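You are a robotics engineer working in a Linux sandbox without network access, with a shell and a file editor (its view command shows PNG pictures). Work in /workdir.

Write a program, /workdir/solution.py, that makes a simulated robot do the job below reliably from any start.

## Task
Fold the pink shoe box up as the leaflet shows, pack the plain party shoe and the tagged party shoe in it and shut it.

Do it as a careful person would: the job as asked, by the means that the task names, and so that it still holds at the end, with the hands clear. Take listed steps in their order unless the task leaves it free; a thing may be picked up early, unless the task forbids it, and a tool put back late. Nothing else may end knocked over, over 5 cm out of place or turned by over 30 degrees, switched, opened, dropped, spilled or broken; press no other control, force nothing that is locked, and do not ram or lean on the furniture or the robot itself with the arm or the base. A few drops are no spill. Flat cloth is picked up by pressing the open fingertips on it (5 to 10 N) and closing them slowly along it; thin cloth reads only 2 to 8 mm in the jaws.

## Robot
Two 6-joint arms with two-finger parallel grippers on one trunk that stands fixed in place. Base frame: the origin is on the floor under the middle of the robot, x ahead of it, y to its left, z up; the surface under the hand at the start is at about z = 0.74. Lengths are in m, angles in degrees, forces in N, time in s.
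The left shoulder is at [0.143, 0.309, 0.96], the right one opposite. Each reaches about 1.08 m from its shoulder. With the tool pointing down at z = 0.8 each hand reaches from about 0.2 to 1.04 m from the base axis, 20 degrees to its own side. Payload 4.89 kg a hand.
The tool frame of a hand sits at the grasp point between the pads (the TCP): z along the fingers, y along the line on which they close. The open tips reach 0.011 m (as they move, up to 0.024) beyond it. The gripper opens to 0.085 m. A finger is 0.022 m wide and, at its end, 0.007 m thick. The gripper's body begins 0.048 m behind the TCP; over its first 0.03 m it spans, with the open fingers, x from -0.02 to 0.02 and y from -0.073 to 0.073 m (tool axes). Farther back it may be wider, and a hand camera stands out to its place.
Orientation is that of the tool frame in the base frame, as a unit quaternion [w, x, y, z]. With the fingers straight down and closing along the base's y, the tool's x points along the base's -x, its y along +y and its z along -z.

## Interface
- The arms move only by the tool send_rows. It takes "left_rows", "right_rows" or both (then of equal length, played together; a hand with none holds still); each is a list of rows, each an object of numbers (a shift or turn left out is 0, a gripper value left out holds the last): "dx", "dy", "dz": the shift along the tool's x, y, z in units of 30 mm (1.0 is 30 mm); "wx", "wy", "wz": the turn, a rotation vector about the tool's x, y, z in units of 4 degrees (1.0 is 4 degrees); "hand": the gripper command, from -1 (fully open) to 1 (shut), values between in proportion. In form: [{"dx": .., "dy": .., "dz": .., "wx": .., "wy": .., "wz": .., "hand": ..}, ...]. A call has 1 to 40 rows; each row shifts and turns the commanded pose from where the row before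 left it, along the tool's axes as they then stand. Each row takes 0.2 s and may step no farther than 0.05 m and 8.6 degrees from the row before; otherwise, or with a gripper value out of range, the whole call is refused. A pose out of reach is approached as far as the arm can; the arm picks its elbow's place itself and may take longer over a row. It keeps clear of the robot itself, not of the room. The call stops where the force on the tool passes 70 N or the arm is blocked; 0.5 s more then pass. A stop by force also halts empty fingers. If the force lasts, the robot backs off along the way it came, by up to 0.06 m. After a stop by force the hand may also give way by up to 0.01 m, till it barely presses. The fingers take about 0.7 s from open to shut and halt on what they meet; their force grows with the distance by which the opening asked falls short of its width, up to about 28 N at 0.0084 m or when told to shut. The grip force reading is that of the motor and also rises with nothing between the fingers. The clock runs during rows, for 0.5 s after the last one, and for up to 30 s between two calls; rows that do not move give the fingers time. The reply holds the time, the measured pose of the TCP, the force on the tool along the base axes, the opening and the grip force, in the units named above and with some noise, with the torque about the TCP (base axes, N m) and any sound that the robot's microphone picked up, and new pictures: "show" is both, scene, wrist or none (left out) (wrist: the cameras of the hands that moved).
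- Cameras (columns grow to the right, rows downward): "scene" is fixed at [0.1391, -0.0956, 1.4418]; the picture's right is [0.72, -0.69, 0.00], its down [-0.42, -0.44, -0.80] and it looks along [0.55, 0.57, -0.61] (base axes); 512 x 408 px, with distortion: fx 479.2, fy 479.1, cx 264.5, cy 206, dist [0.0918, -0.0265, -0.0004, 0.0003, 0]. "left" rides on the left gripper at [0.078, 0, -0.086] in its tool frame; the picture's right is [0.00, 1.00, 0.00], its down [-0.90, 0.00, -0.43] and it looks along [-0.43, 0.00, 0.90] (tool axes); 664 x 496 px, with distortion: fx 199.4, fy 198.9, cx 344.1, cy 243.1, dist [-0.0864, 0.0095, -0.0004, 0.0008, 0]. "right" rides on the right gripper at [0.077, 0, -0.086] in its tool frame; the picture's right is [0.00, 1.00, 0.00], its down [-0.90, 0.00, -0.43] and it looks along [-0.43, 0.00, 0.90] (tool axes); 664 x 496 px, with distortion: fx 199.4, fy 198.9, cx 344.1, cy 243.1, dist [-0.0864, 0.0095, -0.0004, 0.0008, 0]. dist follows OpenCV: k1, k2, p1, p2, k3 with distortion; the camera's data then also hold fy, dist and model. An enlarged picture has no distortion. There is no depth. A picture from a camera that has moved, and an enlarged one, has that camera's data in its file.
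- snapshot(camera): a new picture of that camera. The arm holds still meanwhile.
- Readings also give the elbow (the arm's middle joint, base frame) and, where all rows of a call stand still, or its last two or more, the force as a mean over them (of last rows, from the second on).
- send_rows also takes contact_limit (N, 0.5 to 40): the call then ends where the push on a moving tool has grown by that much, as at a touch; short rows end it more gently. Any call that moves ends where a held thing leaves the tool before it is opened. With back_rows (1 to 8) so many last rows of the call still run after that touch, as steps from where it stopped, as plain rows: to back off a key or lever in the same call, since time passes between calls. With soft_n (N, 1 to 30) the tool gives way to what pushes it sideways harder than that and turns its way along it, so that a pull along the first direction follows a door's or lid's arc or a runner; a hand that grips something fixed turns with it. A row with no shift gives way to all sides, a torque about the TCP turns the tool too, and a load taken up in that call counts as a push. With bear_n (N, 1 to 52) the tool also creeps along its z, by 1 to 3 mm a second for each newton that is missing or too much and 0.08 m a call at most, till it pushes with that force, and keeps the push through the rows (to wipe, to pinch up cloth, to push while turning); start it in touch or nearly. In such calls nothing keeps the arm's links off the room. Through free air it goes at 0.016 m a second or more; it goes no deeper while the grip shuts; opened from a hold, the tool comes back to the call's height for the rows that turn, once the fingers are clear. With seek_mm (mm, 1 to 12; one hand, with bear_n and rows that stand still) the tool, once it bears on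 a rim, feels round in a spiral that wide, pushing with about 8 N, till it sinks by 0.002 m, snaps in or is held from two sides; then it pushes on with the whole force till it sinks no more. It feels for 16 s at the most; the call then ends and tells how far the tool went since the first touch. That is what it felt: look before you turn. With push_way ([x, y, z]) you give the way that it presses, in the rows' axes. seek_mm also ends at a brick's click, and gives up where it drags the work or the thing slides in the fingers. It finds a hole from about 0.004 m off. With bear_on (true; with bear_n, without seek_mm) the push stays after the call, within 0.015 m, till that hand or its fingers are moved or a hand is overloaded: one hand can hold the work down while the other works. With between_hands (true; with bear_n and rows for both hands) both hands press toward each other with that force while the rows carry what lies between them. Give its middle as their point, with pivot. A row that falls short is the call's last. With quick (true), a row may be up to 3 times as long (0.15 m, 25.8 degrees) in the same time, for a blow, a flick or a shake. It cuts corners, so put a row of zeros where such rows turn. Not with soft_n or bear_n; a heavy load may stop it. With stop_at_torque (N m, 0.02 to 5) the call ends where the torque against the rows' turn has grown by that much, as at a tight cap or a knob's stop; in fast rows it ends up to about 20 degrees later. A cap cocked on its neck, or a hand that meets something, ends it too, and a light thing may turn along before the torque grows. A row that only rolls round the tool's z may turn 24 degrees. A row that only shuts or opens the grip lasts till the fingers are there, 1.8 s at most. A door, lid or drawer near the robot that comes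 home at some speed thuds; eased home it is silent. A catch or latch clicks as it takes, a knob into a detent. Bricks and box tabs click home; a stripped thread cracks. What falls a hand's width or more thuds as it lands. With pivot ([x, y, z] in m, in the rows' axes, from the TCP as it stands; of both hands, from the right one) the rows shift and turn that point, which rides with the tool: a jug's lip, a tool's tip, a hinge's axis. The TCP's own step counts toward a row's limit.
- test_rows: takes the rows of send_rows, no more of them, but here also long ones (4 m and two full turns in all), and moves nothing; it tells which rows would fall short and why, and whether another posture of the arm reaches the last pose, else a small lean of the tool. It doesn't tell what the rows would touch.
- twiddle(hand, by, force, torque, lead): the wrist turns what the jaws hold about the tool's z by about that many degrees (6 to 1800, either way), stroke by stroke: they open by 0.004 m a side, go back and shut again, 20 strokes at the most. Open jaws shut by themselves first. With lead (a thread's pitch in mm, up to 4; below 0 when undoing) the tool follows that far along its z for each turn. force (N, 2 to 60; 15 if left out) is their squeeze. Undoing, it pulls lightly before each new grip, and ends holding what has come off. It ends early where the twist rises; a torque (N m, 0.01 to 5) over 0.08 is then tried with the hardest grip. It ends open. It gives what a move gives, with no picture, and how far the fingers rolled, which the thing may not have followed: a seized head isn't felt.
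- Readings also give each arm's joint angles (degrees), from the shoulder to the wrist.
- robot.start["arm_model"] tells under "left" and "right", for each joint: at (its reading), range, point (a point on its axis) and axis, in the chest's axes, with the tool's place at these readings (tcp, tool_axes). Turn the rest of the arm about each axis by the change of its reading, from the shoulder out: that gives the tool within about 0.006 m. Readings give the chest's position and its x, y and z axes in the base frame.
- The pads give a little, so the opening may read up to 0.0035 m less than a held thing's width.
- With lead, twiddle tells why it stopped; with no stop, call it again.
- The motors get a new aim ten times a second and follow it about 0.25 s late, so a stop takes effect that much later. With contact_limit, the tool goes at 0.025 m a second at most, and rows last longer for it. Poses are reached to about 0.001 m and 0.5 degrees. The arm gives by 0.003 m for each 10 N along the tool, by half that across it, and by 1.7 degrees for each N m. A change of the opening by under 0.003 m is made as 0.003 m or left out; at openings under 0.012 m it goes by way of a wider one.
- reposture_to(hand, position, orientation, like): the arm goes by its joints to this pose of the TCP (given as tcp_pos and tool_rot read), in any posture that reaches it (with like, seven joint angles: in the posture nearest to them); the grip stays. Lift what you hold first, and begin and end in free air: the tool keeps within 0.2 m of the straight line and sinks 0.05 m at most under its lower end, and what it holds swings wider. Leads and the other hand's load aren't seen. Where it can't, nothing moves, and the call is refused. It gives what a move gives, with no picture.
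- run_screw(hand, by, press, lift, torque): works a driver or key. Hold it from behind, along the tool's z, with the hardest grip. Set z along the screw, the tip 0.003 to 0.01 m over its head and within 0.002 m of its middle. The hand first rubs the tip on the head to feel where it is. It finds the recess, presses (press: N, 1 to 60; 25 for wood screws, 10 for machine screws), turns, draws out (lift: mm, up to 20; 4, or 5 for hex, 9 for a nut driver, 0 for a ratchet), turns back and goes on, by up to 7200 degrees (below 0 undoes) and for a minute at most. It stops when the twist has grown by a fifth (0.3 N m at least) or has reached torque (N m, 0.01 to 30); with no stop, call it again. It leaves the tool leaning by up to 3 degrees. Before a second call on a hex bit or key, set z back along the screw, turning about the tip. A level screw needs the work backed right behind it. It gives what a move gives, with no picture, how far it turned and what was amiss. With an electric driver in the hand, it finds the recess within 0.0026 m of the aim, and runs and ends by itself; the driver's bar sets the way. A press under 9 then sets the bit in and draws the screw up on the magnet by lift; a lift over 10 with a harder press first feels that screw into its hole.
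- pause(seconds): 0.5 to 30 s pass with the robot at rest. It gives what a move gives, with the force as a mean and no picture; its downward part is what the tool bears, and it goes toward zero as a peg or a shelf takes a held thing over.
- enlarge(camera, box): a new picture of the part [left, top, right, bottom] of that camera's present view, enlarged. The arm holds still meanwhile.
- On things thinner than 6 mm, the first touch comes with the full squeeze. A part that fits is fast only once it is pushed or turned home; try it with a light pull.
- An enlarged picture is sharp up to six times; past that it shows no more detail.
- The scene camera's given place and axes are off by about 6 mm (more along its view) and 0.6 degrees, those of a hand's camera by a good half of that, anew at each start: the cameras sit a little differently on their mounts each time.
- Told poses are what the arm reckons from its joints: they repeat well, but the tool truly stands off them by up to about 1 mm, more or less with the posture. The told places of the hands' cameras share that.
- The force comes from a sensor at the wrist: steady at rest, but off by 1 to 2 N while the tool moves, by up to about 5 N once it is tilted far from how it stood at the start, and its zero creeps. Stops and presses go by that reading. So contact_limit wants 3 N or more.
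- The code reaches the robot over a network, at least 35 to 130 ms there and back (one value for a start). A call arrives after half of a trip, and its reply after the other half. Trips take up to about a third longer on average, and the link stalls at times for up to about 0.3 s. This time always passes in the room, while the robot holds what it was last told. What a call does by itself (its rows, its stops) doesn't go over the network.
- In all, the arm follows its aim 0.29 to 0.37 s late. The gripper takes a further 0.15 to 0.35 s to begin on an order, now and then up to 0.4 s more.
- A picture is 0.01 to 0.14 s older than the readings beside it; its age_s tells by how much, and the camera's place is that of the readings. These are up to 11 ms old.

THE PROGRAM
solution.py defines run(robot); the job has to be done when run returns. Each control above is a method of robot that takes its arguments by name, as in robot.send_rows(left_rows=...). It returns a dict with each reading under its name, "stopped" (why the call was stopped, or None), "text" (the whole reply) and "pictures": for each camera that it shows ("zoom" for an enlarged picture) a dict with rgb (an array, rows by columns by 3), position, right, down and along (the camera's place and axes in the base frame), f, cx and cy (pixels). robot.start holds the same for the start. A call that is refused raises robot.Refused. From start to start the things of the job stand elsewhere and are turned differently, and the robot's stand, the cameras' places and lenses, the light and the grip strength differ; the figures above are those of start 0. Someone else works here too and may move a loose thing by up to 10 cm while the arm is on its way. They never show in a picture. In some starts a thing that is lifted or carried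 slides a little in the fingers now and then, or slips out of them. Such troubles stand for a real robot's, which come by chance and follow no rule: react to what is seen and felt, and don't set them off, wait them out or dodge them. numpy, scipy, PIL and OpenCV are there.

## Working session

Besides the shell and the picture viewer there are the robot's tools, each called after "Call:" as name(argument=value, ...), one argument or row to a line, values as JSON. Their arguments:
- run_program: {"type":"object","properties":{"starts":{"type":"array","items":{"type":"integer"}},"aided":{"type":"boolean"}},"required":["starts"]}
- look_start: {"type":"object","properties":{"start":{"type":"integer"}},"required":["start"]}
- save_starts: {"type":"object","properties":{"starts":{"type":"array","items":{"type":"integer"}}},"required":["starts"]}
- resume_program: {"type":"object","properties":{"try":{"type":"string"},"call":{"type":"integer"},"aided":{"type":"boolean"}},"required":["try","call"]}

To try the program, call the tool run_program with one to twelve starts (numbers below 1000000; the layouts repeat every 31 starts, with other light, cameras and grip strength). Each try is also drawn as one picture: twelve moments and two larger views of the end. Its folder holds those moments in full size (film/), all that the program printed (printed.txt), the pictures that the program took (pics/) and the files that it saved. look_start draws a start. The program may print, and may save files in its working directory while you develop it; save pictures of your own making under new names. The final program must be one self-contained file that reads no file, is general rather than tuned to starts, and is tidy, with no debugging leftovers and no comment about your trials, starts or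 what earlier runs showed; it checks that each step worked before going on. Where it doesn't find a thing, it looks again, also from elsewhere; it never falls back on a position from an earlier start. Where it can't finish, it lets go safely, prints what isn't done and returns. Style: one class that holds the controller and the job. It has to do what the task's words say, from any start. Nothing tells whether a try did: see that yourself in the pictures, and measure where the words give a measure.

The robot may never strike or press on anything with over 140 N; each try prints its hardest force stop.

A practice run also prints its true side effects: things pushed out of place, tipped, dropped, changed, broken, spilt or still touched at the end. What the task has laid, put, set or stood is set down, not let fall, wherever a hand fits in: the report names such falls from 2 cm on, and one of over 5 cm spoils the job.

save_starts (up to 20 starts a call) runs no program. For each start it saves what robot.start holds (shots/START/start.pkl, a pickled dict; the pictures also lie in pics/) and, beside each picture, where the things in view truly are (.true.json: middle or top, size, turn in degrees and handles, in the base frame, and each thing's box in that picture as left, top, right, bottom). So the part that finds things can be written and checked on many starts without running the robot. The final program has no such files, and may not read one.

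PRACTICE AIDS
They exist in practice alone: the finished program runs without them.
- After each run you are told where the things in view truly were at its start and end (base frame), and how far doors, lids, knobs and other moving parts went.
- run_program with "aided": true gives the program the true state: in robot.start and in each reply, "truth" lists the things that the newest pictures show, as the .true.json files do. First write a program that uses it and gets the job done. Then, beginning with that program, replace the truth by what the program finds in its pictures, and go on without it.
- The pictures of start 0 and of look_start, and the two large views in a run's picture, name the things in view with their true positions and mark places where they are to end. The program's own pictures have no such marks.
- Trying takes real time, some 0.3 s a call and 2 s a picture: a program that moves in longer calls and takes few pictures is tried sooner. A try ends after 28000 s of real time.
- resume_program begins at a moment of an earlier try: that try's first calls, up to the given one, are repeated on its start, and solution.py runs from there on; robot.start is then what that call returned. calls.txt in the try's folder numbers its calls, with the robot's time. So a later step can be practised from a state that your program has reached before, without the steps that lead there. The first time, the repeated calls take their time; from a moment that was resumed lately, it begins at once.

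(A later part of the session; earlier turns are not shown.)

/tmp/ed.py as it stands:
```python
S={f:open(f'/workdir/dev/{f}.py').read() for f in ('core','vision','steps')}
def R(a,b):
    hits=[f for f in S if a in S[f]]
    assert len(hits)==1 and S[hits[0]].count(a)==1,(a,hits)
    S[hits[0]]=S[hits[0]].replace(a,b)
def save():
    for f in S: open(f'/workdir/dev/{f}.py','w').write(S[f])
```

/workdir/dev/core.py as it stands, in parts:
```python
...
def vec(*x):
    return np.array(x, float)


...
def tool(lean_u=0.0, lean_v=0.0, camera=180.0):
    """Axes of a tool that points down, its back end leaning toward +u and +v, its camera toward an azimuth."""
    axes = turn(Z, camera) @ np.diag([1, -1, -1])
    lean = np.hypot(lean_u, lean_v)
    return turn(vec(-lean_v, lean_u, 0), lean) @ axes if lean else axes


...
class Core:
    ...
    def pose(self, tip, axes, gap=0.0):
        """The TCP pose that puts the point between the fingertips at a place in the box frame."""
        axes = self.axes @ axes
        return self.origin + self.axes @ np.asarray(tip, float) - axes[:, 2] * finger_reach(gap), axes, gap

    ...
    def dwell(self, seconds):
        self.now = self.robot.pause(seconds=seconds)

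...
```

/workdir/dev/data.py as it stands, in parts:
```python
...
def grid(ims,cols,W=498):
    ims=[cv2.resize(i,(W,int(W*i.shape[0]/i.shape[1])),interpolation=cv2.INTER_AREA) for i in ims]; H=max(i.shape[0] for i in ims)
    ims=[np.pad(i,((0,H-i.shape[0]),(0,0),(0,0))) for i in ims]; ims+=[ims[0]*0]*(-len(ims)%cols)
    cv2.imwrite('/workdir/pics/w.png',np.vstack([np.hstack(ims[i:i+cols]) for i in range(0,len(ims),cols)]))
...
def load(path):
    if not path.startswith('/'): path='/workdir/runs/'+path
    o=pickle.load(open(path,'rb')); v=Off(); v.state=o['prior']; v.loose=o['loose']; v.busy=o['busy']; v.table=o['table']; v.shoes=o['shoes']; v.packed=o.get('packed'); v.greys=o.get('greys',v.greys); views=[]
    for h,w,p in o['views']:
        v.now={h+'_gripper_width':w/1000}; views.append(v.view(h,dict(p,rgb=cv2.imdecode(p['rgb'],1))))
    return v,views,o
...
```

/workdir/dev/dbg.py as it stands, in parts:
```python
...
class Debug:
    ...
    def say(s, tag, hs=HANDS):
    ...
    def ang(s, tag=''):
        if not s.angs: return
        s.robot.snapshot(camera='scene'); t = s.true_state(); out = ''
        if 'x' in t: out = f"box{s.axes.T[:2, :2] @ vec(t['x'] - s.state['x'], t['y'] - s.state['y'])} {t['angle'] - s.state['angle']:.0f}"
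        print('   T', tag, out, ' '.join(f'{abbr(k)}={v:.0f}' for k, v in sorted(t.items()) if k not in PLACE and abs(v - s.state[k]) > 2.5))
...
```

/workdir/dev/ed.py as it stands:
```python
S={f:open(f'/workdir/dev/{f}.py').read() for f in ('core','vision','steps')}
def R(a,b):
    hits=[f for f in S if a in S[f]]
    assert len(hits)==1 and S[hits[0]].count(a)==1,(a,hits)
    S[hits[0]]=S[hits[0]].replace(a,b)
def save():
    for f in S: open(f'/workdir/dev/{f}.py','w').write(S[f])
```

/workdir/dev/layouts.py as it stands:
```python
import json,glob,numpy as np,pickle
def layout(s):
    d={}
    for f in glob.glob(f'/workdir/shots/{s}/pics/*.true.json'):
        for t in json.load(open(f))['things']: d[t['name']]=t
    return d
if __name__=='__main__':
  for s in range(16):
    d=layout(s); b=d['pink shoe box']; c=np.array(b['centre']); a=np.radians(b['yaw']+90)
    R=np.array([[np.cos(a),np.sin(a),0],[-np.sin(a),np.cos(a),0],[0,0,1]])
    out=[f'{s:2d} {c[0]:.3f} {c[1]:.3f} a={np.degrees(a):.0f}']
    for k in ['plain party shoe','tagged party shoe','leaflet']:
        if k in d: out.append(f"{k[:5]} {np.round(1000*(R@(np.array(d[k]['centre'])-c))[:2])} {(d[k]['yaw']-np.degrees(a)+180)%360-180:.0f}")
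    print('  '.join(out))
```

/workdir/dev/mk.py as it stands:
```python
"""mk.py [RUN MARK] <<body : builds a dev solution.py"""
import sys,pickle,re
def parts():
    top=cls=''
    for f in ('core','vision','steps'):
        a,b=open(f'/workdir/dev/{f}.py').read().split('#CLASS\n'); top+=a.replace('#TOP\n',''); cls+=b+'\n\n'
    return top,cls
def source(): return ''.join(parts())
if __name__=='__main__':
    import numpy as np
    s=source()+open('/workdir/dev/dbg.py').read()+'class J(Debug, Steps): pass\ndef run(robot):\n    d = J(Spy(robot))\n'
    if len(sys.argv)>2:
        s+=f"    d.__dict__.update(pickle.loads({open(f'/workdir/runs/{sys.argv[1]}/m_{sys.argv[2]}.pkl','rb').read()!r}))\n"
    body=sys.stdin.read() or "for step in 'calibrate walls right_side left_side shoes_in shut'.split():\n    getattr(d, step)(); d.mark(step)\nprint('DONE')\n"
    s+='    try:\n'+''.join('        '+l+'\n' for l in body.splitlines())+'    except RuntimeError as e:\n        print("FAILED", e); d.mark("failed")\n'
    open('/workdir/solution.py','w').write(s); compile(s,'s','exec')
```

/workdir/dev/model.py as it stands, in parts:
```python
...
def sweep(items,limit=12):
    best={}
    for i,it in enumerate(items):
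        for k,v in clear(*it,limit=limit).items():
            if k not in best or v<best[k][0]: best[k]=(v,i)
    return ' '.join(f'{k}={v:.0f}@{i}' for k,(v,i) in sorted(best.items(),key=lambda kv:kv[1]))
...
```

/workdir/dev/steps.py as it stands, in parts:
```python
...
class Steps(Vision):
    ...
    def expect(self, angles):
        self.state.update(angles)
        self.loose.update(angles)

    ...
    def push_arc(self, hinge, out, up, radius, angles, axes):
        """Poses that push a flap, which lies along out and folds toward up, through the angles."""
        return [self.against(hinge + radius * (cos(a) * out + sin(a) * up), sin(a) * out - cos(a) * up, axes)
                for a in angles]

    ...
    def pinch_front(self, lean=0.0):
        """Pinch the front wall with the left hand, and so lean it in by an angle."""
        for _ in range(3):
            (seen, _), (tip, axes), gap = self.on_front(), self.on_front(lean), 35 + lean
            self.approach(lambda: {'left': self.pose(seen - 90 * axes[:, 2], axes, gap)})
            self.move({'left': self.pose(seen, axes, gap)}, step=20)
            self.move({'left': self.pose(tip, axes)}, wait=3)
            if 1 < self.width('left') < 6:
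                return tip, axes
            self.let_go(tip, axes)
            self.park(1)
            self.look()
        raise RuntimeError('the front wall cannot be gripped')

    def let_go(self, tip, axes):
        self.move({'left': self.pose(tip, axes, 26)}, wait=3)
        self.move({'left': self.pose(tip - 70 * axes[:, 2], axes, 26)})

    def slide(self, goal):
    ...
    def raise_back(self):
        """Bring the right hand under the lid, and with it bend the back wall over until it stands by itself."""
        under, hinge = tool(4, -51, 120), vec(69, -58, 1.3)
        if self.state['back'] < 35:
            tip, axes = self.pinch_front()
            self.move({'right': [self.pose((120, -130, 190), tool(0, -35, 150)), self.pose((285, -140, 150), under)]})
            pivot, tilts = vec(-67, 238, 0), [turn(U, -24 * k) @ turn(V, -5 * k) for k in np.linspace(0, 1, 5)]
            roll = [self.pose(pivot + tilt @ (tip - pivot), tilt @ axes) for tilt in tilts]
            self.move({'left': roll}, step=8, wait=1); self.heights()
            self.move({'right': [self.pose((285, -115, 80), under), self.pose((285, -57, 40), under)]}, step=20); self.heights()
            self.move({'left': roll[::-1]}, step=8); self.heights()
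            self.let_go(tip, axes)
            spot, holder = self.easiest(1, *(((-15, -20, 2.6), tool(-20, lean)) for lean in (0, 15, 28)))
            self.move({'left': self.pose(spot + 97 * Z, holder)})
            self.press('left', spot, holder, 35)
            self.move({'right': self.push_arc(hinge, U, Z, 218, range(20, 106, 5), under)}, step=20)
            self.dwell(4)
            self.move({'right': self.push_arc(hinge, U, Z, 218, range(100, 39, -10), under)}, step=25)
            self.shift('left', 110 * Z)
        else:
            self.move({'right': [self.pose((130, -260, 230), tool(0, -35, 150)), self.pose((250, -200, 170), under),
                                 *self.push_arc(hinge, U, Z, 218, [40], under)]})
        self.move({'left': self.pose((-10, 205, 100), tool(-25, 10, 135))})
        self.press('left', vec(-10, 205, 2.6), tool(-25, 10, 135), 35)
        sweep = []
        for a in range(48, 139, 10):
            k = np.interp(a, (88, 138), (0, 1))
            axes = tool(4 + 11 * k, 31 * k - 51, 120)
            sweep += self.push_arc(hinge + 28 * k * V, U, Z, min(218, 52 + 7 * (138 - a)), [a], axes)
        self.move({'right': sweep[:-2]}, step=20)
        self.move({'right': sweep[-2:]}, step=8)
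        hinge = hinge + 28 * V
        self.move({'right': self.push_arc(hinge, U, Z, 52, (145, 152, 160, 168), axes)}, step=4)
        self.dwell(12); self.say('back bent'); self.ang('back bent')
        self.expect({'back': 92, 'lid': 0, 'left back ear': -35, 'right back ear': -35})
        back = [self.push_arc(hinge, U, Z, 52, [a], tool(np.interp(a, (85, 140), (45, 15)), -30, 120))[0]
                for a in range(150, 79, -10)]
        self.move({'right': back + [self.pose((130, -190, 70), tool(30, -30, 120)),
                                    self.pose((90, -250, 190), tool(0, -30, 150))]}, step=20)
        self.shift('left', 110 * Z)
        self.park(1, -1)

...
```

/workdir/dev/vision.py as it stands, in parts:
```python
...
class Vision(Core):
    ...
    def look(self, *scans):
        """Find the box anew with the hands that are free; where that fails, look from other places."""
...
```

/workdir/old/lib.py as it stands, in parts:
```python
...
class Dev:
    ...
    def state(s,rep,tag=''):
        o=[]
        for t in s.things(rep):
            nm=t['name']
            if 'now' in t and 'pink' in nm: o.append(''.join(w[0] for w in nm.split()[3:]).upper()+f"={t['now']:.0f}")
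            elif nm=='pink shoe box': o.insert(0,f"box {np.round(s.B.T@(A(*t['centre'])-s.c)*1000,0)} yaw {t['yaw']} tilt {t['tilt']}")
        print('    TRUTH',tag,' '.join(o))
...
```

View /workdir/runs/102_start19/film.png

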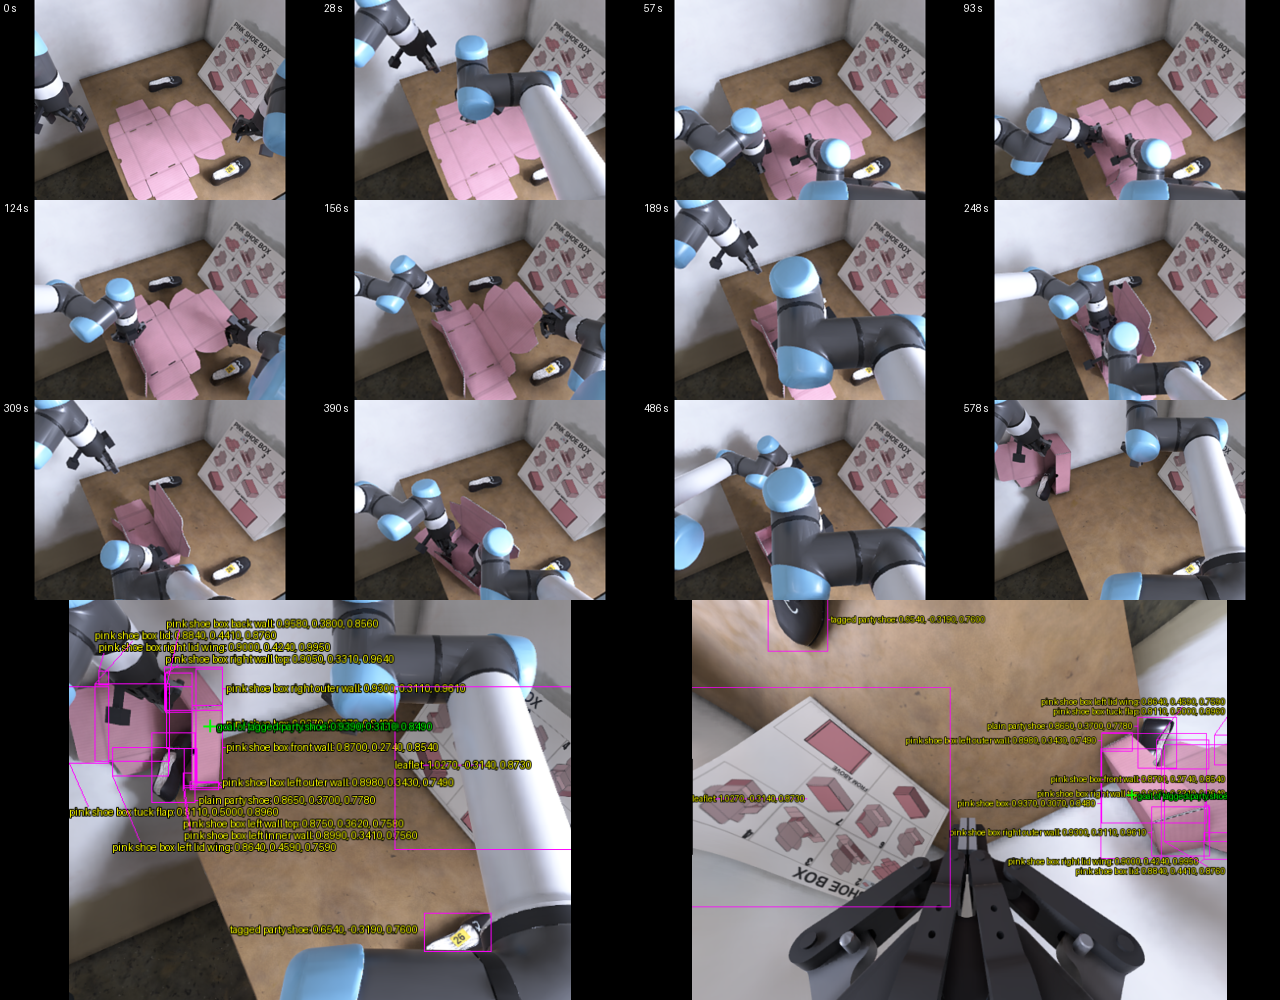

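```bash
cd /workdir/dev; python3 - <<'EOF'
from data import *
ims=[]
for f in ('s_205','b_206','s_230','b_231'):
    v,views,o=load(f'102_start19/{f}.pkl'); ims.append(views[0]['rgb'][:,:,::-1])
grid(ims,2,664)
EOF
cat ../runs/102_start0/calls.txt | sed -n 57,88p | cut -c1-150
```

```text
57 124.3 s send_rows
58 124.4 s snapshot
59 124.5 s snapshot
60 126.5 s send_rows
61 128.7 s send_rows
62 132.0 s send_rows
63 135.6 s send_rows
64 137.9 s send_rows
65 141.2 s send_rows
66 143.2 s send_rows
67 144.5 s send_rows
68 147.7 s send_rows
69 149.2 s send_rows
70 150.2 s send_rows
71 152.5 s send_rows
72 157.3 s send_rows
73 161.9 s pause
74 165.2 s send_rows
75 166.8 s send_rows
76 169.1 s send_rows
77 170.7 s send_rows
78 171.6 s send_rows
79 174.0 s send_rows
80 179.0 s send_rows
81 183.6 s send_rows
82 185.9 s send_rows
83 198.5 s pause
84 204.4 s send_rows
85 206.0 s send_rows
86 209.2 s send_rows
87 209.3 s snapshot
88 209.4 s snapshot
```

View /workdir/pics/w.png

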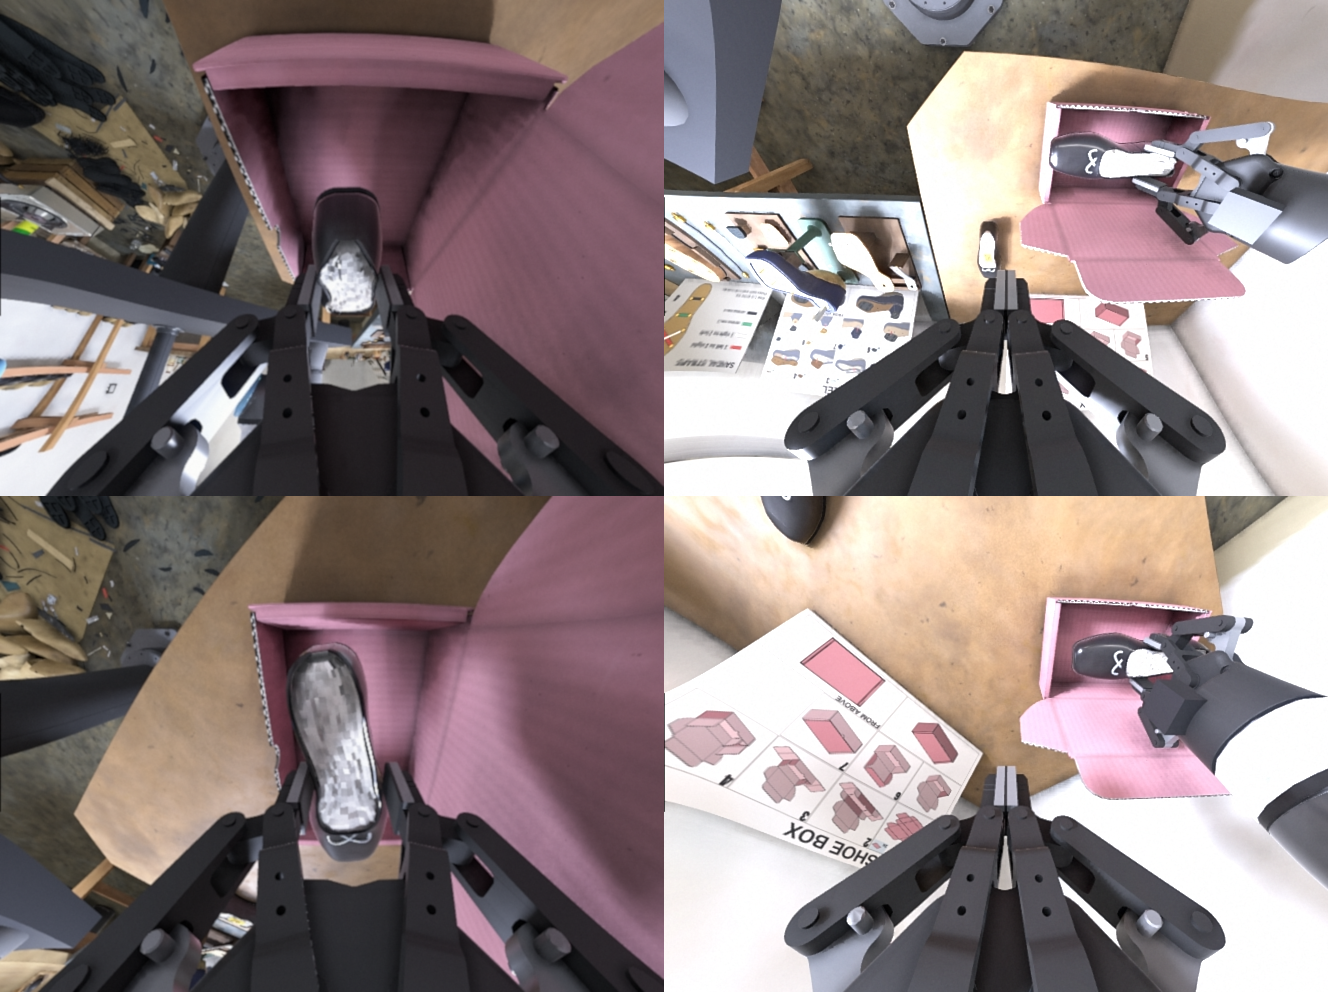

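```bash
cd /workdir; for s in 15 17; do echo == $s; grep -E "slip|fetched|down|aside|stance|  S |RETRY|HALT" runs/102_start$s/log.txt | cut -c1-110; done; sed -n '/down/,+14p' runs/102_start17/log.txt | cut -c1-130 | head -16
```

```text
== 15
aside [ 533.5 -164.   740.   300.     0. ] [ 487.9 -257.2  740.   -44.2    0. ] 0.0
stance 0 0
stance 25 0
[229] fetched |l [227 295 17] F[-0 -2 0] w41.6
[230] slip -4 1.33 TRUE[ 0.  -0.6 20. ] t0
[233] slip 2 1.14 TRUE[-0.5 -2.3 19. ] t0
[236] down |l [-5 8 21] F[ 0 -1 1] w41.1
   S  plain[-9. -0. 23.] h-89 t0 z[0.743, 0.783] tagge[ 153. -246.   20.] h-24 t0 z[0.74, 0.78]
stance 0 0
[258] fetched |r [ 137 -238 18] F[-0 0 0] w44.4
[259] slip 1 1.15 TRUE[ 2.2  2.  20. ] t0
[262] slip 0 1.51 TRUE[ 3.9  1.4 20. ] t1
[265] down |r [-29 -8 28] F[ 0 0 -1] w44.0
   S  plain[33.  2. 23.] h-84 t0 z[0.743, 0.783] tagge[-31.   4.  23.] h87 t0 z[0.743, 0.783]
== 17
stance 40 0
[220] fetched |l [301 209 18] F[-1 -0 1] w40.5
[221] slip -15 0.69 TRUE[-0.2 -2.3 20. ] t0
[224] slip 43 0.67 TRUE[-0.2 -1.8 19. ] t1
[227] down |l [-4 50 81] F[ 1 1 -1] w40.5 STOP in row 3 (left hand): the force on the tool changed by as much 
[229] down |l [ 32 255 19] F[-2 -2 8] w40.0 err[-0 -0 3]
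   S  plain[ 37. 224.  20.] h0 t0 z[0.74, 0.78] tagge[ 259. -240.   20.] h-22 t0 z[0.74, 0.78]
stance 0 0
[241] fetched |l [ 29 224 19] F[2 2 3] w45.2
[242] slip -4 1.48 TRUE[-0.3 -4.2 20. ] t0
[245] slip -1 0.81 TRUE[-0.  -1.6 21. ] t0
[248] down |l [-4 6 22] F[1 0 0] w45.2
   S  plain[-7. -1. 23.] h-89 t0 z[0.743, 0.783] tagge[ 259. -240.   20.] h-22 t0 z[0.74, 0.78]
stance 0 0
[270] fetched |r [ 249 -229 19] F[-0 -1 3] w44.4
[271] slip 0 1.34 TRUE[ 1.1  1.5 20. ] t0
[274] slip -2 1.47 TRUE[ 1.2  2.2 19. ] t0
[277] down |r [-29 -7 28] F[ 0 -1 -0] w44.4
   S  plain[35.  2. 23.] h-83 t0 z[0.743, 0.783] tagge[-31.   3.  23.] h90 t0 z[0.743, 0.783]
[227] down |l [-4 50 81] F[ 1 1 -1] w40.5 STOP in row 3 (left hand): the force on the tool changed by as much as was asked; the co
[229] down |l [ 32 255 19] F[-2 -2 8] w40.0 err[-0 -0 3]
[234] look 644/705 min0.91 d[ 6.3 27.3] ERR[-1.2 -0.1] -0.5
[234] shoe -0.21 [-26.2 34.9 2.6 118.6 0. ]
   S  plain[ 37. 224.  20.] h0 t0 z[0.74, 0.78] tagge[ 259. -240.   20.] h-22 t0 z[0.74, 0.78]
[236] shoe 1.96 [ 39.7 224.8 0. -3.1 0. ] ERRplain[3.1 1.2 0. ] -4 t0
stance 0 0
[238] shoe 2.12 [ 36.9 225. 0. -0.7 0. ] ERRplain[0.3 1.4 0. ] -1 t0
[241] fetched |l [ 29 224 19] F[2 2 3] w45.2
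[242] slip -4 1.48 TRUE[-0.3 -4.2 20. ] t0
[245] slip -1 0.81 TRUE[-0.  -1.6 21. ] t0
[246] look 251/278 min0.90 d[-0.6 -0.4] ERR[-1.8 -0.5] -0.2
[248] down |l [-4 6 22] F[1 0 0] w45.2
[253] look 672/717 min0.92 d[0.5 0.2] ERR[-1.3 -0.2] -0.4
[253] shoe 1.66 [ -6.3 1. 2.6 -90.8 0. ] ERRplain[-1.8 0.9 -0.4] -2 t0
[277] down |r [-29 -7 28] F[ 0 -1 -0] w44.4
```

```bash
cd /workdir; python3 dev/mk.py 102_start0 calibrate <<'EOF'
d.expect({'front': 88, 'left front ear': -27, 'right front ear': -27}); d.state.update(x=500.1, y=452.9, angle=-22.2); d.look('front')
d.angs = True
m = d.move
def move(paths, **k):
    m(paths, **k); d.say('mv'); d.ang()
d.move = move
d.raise_back(); d.look('back')
EOF
```

```text
(no output)
```

Call:
resume_program(
  try="102_start0",
  call=56,
  aided=true,
)

```text
start 0: the program ran to its end; ended at 212 s after 62 calls; force stops 0; side effects: none; picture: runs/103_start0/film.png
truly, at the start (base frame, m): pink shoe box middle [0.549, 0.478, 0.741], turned -88.0 degrees; plain party shoe middle [0.742, 0.73, 0.76], turned 25.0 degrees; pink shoe box inside top [0.553, 0.478, 0.743], turned -88.0 degrees; tagged party shoe middle [0.647, 0.184, 0.76], turned 17.0 degrees; pink shoe box left outer wall middle [0.543, 0.618, 0.741], turned to 0.0 degrees (shut 90.0, open 0.0); pink shoe box left front ear middle [0.444, 0.61, 0.741], turned to -0.0 degrees (shut 90.0, open 0.0); leather sole middle [0.775, -0.055, 0.782], turned 180.0 degrees; pink shoe box left wall top middle [0.542, 0.652, 0.741], turned to 0.0 degrees (shut 90.0, open 0.0); pink shoe box left inner wall middle [0.541, 0.687, 0.741], turned to 0.0 degrees (shut 90.0, open 0.0); pink shoe box front wall middle [0.448, 0.474, 0.741], turned to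 0.0 degrees (shut 90.0, open 0.0); pink shoe box left back ear middle [0.643, 0.617, 0.741], turned to 0.0 degrees (shut 90.0, open 0.0); unsoled court shoe middle [0.775, -0.179, 0.83], turned -180.0 degrees; sole rest middle [0.775, -0.03, 0.77], turned -180.0 degrees; pink shoe box back wall middle [0.649, 0.482, 0.741], turned to -0.0 degrees (shut 90.0, open 0.0); steel shank middle [0.815, 0.023, 0.779], turned 180.0 degrees; pink shoe box right inner wall middle [0.557, 0.269, 0.741], turned to 0.0 degrees (shut 90.0, open 0.0)
truly, at the end (base frame, m): pink shoe box middle [0.492, 0.467, 0.741], turned -108.0 degrees; plain party shoe middle [0.742, 0.73, 0.76], turned 25.0 degrees; pink shoe box inside top [0.496, 0.466, 0.743], turned -108.0 degrees; tagged party shoe middle [0.647, 0.184, 0.76], turned 17.0 degrees; pink shoe box right lid wing middle [0.519, 0.331, 0.874], turned to 1.1 degrees (shut 90.0, open 0.0); pink shoe box left lid wing middle [0.593, 0.561, 0.874], turned to 1.0 degrees (shut 90.0, open 0.0); pink shoe box tuck flap middle [0.554, 0.447, 0.967], turned to 1.1 degrees (shut 90.0, open 0.0); pink shoe box lid middle [0.557, 0.446, 0.872], turned to 0.9 degrees (shut 90.0, open 0.0); pink shoe box left front ear middle [0.457, 0.619, 0.771], turned to -19.0 degrees (shut 90.0, open 0.0); pink shoe box right back ear middle [0.527, 0.315, 0.772], turned to -20.1 degrees (shut 90.0, open 0.0); pink shoe box left back ear middle [0.609, 0.57, 0.772], turned to -20.1 degrees (shut 90.0, open 0.0); pink shoe box right front ear middle [0.375, 0.363, 0.771], turned to -19.0 degrees (shut 90.0, open 0.0); pink shoe box left wall top middle [0.546, 0.633, 0.742], turned to -0.8 degrees (shut 90.0, open 0.0); pink shoe box left outer wall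 middle [0.535, 0.6, 0.742], turned to 0.1 degrees (shut 90.0, open 0.0); pink shoe box right wall top middle [0.439, 0.3, 0.742], turned to -0.2 degrees (shut 90.0, open 0.0); pink shoe box right inner wall middle [0.429, 0.268, 0.742], turned to -0.2 degrees (shut 90.0, open 0.0)
truly, parts that move: pink shoe box left outer wall turns from 90 (shut) to 0 (open) degrees: 0 at the start, 0 to 5.4 on the way, 0.1 at the end; pink shoe box left front ear turns from 90 (shut) to 0 (open) degrees: -0 at the start, -38.2 to -0 on the way, -19 at the end; pink shoe box left wall top turns from 90 (shut) to 0 (open) degrees: 0 at the start, -0.9 to 2.5 on the way, -0.8 at the end; pink shoe box left inner wall turns from 90 (shut) to 0 (open) degrees: 0 at the start, 0 to 2.1 on the way, 0.8 at the end; pink shoe box front wall turns from 90 (shut) to 0 (open) degrees: 0 at the start, 0 to 149.3 on the way, 88.5 at the end; pink shoe box left back ear turns from 90 (shut) to 0 (open) degrees: 0 at the start, -43.3 to 0.2 on the way, -20.1 at the end; pink shoe box back wall turns from 90 (shut) to 0 (open) degrees: -0 at the start, -0.1 to 152 on the way, 90.2 at the end; pink shoe box right inner wall turns from 90 (shut) to 0 (open) degrees: 0 at the start, -0.2 to 0 on the way, -0.2 at the end
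```

```bash
cd /workdir; cut -c1-170 runs/103_start0/log.txt | sed 's/ LFE=-[0-9]*//; s/ RFE=-[0-9]*//'
```

```text
[2] look 733/746 min0.96 d[-0.1 0.2] ERR[ 0.4 -0.8] -0.2 F=89(89)
[3] mv |l [-72 34 123] F[-0 0 -0] w35.2
   T  box[-0.4  0.8] 0 
[6] look 556/608 min0.90 d[ 0.6 -0.2] ERR[ 0.9 -1. ] -0.1
[7] mv |l [-69 34 34] F[-0 1 0] w35.2
   T  box[-0.4  0.8] 0 
[9] mv |l [-69 35 34] F[0 0 0] w2.9
   T  box[0.5 1.1] 0 
[11] mv |l [-69 35 34] F[-0 0 -0] w2.9 |r [ 285 -141 150] F[ 2 -2 -1] w0.0
   T  box[0.5 1.1] 0 
[13] mv |l [-72 66 113] F[-1 -0 1] w2.9 |r [ 285 -141 150] F[ 1 -1 -2] w0.0
   T  box[-0.9 17.9] 0 F=77 LO=5
   H base[-1. 18. 90.] LIW[  0. 214.  16.]2.0 FW[-72.  34. 126.]76.8 BW[99. 13. 78.]-0.1 RLW[ 199. -101.  116.]0.1 TF[292.   4.  56.]0.0 L[197.   9.  67.]0.0 w2.9
[15] NEAR right 37 (95.0, -583.0, 181.0)
[16] mv |l [-72 66 113] F[-1 0 0] w2.9 |r [285 -59 40] F[ 2 -1 -2] w0.0
   T  box[-0.9 17.9] 0 F=77 LO=5
   H base[-1. 18. 90.] LIW[  0. 214.  16.]2.1 FW[-72.  34. 126.]76.9 BW[99. 13. 78.]-0.1 RLW[ 199. -101.  116.]0.1 TF[292.   4.  56.]0.0 L[197.   9.  67.]0.0 w2.9
[19] mv |l [-69 34 34] F[-0 0 1] w3.2 |r [285 -59 40] F[ 2 -2 -2] w0.0
   T  box[-1.7  1.3] 0 F=103
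   H base[-2.  1. 19.] LIW[ -4. 210.  21.]1.3 FW[-69.   1.  33.]102.7 BW[97.  1. 44.]1.8 RLW[ 193. -118.   74.]2.3 TF[282.   3. 100.]0.0 L[191.   2.  72.]1.1 w3.2
[22] mv |l [-69 35 34] F[-1 0 0] w26.0 |r [285 -59 40] F[ 2 -1 -2] w0.0
   T  box[-1.7  1.3] 0 F=92
[24] mv |l [-70 35 103] F[-0 -0 -0] w26.0 |r [285 -59 40] F[ 2 -1 -2] w0.0
   T  box[-7.8  3.1] 1 
[26] mv |l [-14 -21 100] F[-1 0 -0] w0.0 |r [285 -59 40] F[ 2 -1 -2] w0.0
   T  box[-12.    7.9] 4 
[28] mv |l [-14 -20 32] F[-1 -0 0] w0.0 |r [286 -59 40] F[ 2 -1 -2] w0.0
   T  box[-12.3   8.9] 4 
[30] mv |l [-15 -20 12] F[-0 1 2] w0.0 |r [285 -59 40] F[ 2 -2 -2] w0.0
   T  box[-12.3   8.9] 4 B=3 L=3
[33] mv |l [-15 -20 6] F[-1 -1 35] w0.0 |r [ 22 -59 215] F[ 2 -0 -2] w0.0
   T  box[-12.3   8.9] 4 B=98 L=9
[36] mv |l [-15 -20 6] F[-1 -1 34] w0.0 |r [244 -59 132] F[ 2 -1 -1] w0.0
   T  box[-12.3   8.9] 4 B=48
[38] mv |l [-15 -20 104] F[-1 0 -0] w0.0 err[ -0 0 -12] |r [244 -58 132] F[ 1 -2 -2] w0.0
   T  box[-12.3   8.9] 4 B=48
[40] mv |l [-10 205 100] F[-2 0 0] w0.0 |r [244 -58 132] F[ 1 -1 -2] w0.0
   T  box[-12.3   8.9] 4 B=48
[42] mv |l [-10 205 33] F[-2 0 0] w0.0 |r [244 -58 132] F[ 2 -1 -2] w0.0
   T  box[-12.3   8.9] 4 B=48
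[44] mv |l [-10 206 11] F[-2 0 1] w0.0 |r [244 -58 131] F[ 1 -0 -2] w0.0
   T  box[-12.3   8.9] 4 B=48
[47] mv |l [-10 206 7] F[-3 -8 36] w0.0 |r [-14 -43 175] F[ 1 -0 -0] w0.0
   T  box[-12.3   8.9] 4 B=111 L=7
[49] mv |l [-10 206 7] F[-3 -8 36] w0.0 |r [ 34 -31 41] F[ 1 -0 0] w0.0
   T  box[-12.3   8.9] 4 B=129
[51] mv |l [-10 206 7] F[-3 -7 35] w0.0 |r [ 26 -32 31] F[ 8 -6 22] w0.0 err[ 6 -2 14]
   T  box[-12.3   8.9] 4 B=142 LBE=-9 RBE=-9
[53] back bent |l [-10 206 7] F[-3 -7 35] w0.0 |r [ 22 -32 26] F[ 3 -3 12] w0.0 err[ 3 -2 8]
   T back bent box[-12.7   9.8] 4 B=152 LBE=-43 RBE=-43
[55] mv |l [-10 206 7] F[-5 -7 34] w0.0 |r [ 90 -251 191] F[ 1 0 -2] w0.0
   T  box[-12.7   9.8] 4 LBE=-20 RBE=-20
[57] mv |l [ -9 206 103] F[-2 1 -0] w0.0 err[ 2 0 -14] |r [ 91 -250 190] F[ 1 -0 -2] w0.0
   T  box[-12.7   9.8] 4 LBE=-20 RBE=-20
[59] mv
   T  box[-12.7   9.8] 4 LBE=-20 RBE=-20
[62] look 718/758 min0.90 d[-11.6 8.8] ERR[ 1.2 -0.9] 0.1 B=91
```

```bash
cd /workdir/dev; cat > /tmp/e.py <<'EOF'
from ed import *
R('''    def let_go(self, tip, axes):
        self.move({'left': self.pose(tip, axes, 26)}, wait=3)
        self.move({'left': self.pose(tip - 70 * axes[:, 2], axes, 26)})
''','''    def let_go(self, tip, axes, gap=26):
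        self.move({'left': self.pose(tip, axes, gap)}, wait=3)
        self.move({'left': self.pose(tip - 70 * axes[:, 2], axes, gap)})
''')
R('''            self.let_go(tip, axes)
            spot, holder''','''            self.let_go(tip, axes, 56)
            spot, holder''')
R('''            self.move({'right': self.push_arc(hinge, U, Z, 218, range(20, 106, 5), under)}, step=20)
            self.dwell(4)
            self.move({'right': self.push_arc(hinge, U, Z, 218, range(100, 39, -10), under)}, step=25)
''','''            self.move({'right': [behind(a, np.interp(a, (35, 75), (-58, -30))) for a in range(20, 106, 5)]}, step=20)
            self.dwell(4)
            self.move({'right': [behind(a) for a in range(98, 37, -10)]}, step=25)
''')
R('''        under, hinge = tool(4, -51, 120), vec(69, -58, 1.3)
        if self.state['back'] < 35:
            tip, axes = self.pinch_front()
            self.move({'right': [self.pose((120, -130, 190), tool(0, -35, 150)), self.pose((285, -140, 150), under)]})
''','''        under = tool(4, -51, 120)

        def behind(angle, v=-30, radius=218, axes=under):
            return self.push_arc(vec(69, v, 1.3), U, Z, radius, [angle], axes)[0]
        if self.state['back'] < 35:
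            tip, axes = self.pinch_front()
            self.move({'right': [self.pose((120, -130, 190), tool(0, -35, 150)), self.pose((285, -140, 150), under)]})
''')
R('''            self.move({'right': [self.pose((130, -260, 230), tool(0, -35, 150)), self.pose((250, -200, 170), under),
                                 *self.push_arc(hinge, U, Z, 218, [40], under)]})
''','''            angle = min(self.state['back'] - 15, 45)
            self.move({'right': [self.pose((130, -260, 230), tool(0, -35, 150)), self.pose((270, -190, 170), under),
                                 behind(angle, -130), behind(angle, -45)]})
''')
i=S['steps'].index("        sweep = []\n"); j=S['steps'].index("        self.dwell(12); self.say('back bent')")
S['steps']=S['steps'][:i]+'''        sweep = [behind(a, -30, min(218, 52 + 7 * (138 - a)), tool(4 + 11 * k, 31 * k - 51, 120))
                 for a in range(48, 139, 10) for k in [np.interp(a, (88, 138), (0, 1))]]
        self.move({'right': sweep[:-2]}, step=20)
        self.move({'right': sweep[-2:]}, step=8)
        self.move({'right': [behind(a, -30, 52, tool(15, -20, 120)) for a in (145, 152, 160, 168)]}, step=4)
'''+S['steps'][j:]
R('''        back = [self.push_arc(hinge, U, Z, 52, [a], tool(np.interp(a, (85, 140), (45, 15)), -30, 120))[0]
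                for a in range(150, 79, -10)]
''','''        back = [behind(a, -30, 52, tool(np.interp(a, (85, 140), (45, 15)), -30, 120)) for a in range(150, 79, -10)]
''')
save()
EOF
PYTHONPATH=. python3 /tmp/e.py; cd ..;  python3 dev/mk.py 102_start0 calibrate <<'EOF'
d.expect({'front': 88, 'left front ear': -27, 'right front ear': -27}); d.state.update(x=500.1, y=452.9, angle=-22.2); d.look('front')
d.angs = True
m = d.move
def move(paths, **k):
    m(paths, **k); d.say('mv'); d.ang()
d.move = move
d.raise_back(); d.look('back')
EOF
```

```text
(no output)
```

Call:
resume_program(
  try="102_start0",
  call=56,
  aided=true,
)

```text
start 0: the program ran to its end; ended at 156 s after 33 calls; force stops 1, the hardest at 70 N; side effects: shoebox is still touched; shoebox flap is still touched; picture: runs/104_start0/film.png
truly, at the start (base frame, m): pink shoe box middle [0.549, 0.478, 0.741], turned -88.0 degrees; plain party shoe middle [0.742, 0.73, 0.76], turned 25.0 degrees; pink shoe box inside top [0.553, 0.478, 0.743], turned -88.0 degrees; tagged party shoe middle [0.647, 0.184, 0.76], turned 17.0 degrees; pink shoe box left outer wall middle [0.543, 0.618, 0.741], turned to 0.0 degrees (shut 90.0, open 0.0); pink shoe box left front ear middle [0.444, 0.61, 0.741], turned to -0.0 degrees (shut 90.0, open 0.0); leather sole middle [0.775, -0.055, 0.782], turned 180.0 degrees; pink shoe box left wall top middle [0.542, 0.652, 0.741], turned to 0.0 degrees (shut 90.0, open 0.0); pink shoe box left inner wall middle [0.541, 0.687, 0.741], turned to 0.0 degrees (shut 90.0, open 0.0); pink shoe box front wall middle [0.448, 0.474, 0.741], turned to 0.0 degrees (shut 90.0, open 0.0); pink shoe box left back ear middle [0.643, 0.617, 0.741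], turned to 0.0 degrees (shut 90.0, open 0.0); unsoled court shoe middle [0.775, -0.179, 0.83], turned -180.0 degrees; sole rest middle [0.775, -0.03, 0.77], turned -180.0 degrees; pink shoe box back wall middle [0.649, 0.482, 0.741], turned to -0.0 degrees (shut 90.0, open 0.0); steel shank middle [0.815, 0.023, 0.779], turned 180.0 degrees; pink shoe box right inner wall middle [0.557, 0.269, 0.741], turned to 0.0 degrees (shut 90.0, open 0.0)
truly, at the end (base frame, m): pink shoe box middle [0.495, 0.465, 0.742], turned -108.0 degrees; plain party shoe middle [0.742, 0.73, 0.76], turned 25.0 degrees; pink shoe box inside top [0.499, 0.464, 0.743], turned -108.0 degrees; tagged party shoe middle [0.647, 0.184, 0.76], turned 17.0 degrees; pink shoe box front wall middle [0.428, 0.487, 0.773], turned to 88.3 degrees (shut 90.0, open 0.0); pink shoe box tuck flap middle [0.664, 0.412, 0.939], turned to 2.3 degrees (shut 90.0, open 0.0); pink shoe box back wall middle [0.579, 0.439, 0.767], turned to 54.2 degrees (shut 90.0, open 0.0); pink shoe box right lid wing middle [0.588, 0.309, 0.855], turned to 1.2 degrees (shut 90.0, open 0.0); pink shoe box right outer wall middle [0.453, 0.332, 0.742], turned to 0.2 degrees (shut 90.0, open 0.0); pink shoe box right front ear middle [0.378, 0.362, 0.771], turned to -19.0 degrees (shut 90.0, open 0.0); pink shoe box lid middle [0.624, 0.424, 0.853], turned to 9.5 degrees (shut 90.0, open 0.0); pink shoe box right back ear middle [0.537, 0.31, 0.766], turned to 0.2 degrees (shut 90.0, open 0.0); pink shoe box right wall top middle [0.442, 0.299, 0.742], turned to -0.0 degrees (shut 90.0, open 0.0); pink shoe box left outer wall middle [0.537, 0.599, 0.742], turned to 0.7 degrees (shut 90.0, open 0.0); pink shoe box left front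 ear middle [0.46, 0.618, 0.771], turned to -18.7 degrees (shut 90.0, open 0.0); pink shoe box right inner wall middle [0.432, 0.266, 0.742], turned to -0.0 degrees (shut 90.0, open 0.0)
truly, parts that move: pink shoe box left outer wall turns from 90 (shut) to 0 (open) degrees: 0 at the start, 0 to 5.4 on the way, 0.7 at the end; pink shoe box left front ear turns from 90 (shut) to 0 (open) degrees: -0 at the start, -19 to -0 on the way, -18.7 at the end; pink shoe box left wall top turns from 90 (shut) to 0 (open) degrees: 0 at the start, 0 to 2.5 on the way, 1.2 at the end; pink shoe box left inner wall turns from 90 (shut) to 0 (open) degrees: 0 at the start, 0 to 2.1 on the way, 1.2 at the end; pink shoe box front wall turns from 90 (shut) to 0 (open) degrees: 0 at the start, 0 to 102.4 on the way, 88.3 at the end; pink shoe box left back ear turns from 90 (shut) to 0 (open) degrees: 0 at the start, 0 to 0 on the way, 0 at the end; pink shoe box back wall turns from 90 (shut) to 0 (open) degrees: -0 at the start, -0.2 to 54.2 on the way, 54.2 at the end; pink shoe box right inner wall turns from 90 (shut) to 0 (open) degrees: 0 at the start, 0 to 0 on the way, -0 at the end
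[33] HALTED |l [-15 -18 7] F[-2 -0 4] w0.0 |r [191 -42 182] F[ 4 -1 -3] w0.0 STOP in row 12 (left hand): the force on the tool passed its limit at 70 N (the readings are from after the stop); the comm
FAILED stopped in row 12 (left hand): the force on the tool passed its limit at 70 N (the readings are from after the stop); the commanded pose is now the measured one
```

```bash
cd /workdir; cut -c1-150 runs/104_start0/log.txt | sed 's/ LFE=-[0-9]*//; s/ RFE=-[0-9]*//' | grep -v "   H" | sed -n '/\[19\]/,$p' | paste - - | sed 's/F\[[^]]*\] w0.0//g' 
```

```text
[19] mv |l [-70 34 33] F[0 1 0] w3.2 |r [285 -59 40] 	   T  box[-1.7  1.4] 0 F=102
[22] mv |l [-70 35 33] F[0 0 1] w56.0 |r [285 -59 40] 	   T  box[-6.4  4.9] 0 
[24] mv |l [-71 33 103] F[-0 -0 0] w56.0 |r [285 -59 40] 	   T  box[-6.4  4.9] 0 
[26] mv |l [-14 -20 100]  |r [285 -59 40] 	   T  box[-6.4  4.9] 0 
[28] mv |l [-14 -21 32]  |r [285 -59 40] 	   T  box[-7.7  5.5] 1 
[30] mv |l [-15 -20 12]  |r [285 -59 39] 	   T  box[-8.1  6.4] 1 B=6 L=4
[33] HALTED |l [-15 -18 7]  |r [191 -42 182]  STOP in row 12 (left hand): the force on the tool passed its limit at 70 	FAILED stopped in row 12 (left hand): the force on the tool passed its limit at 70 N (the readings are from after the stop); the commanded pose is now
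=== failed [33] t=156	
```

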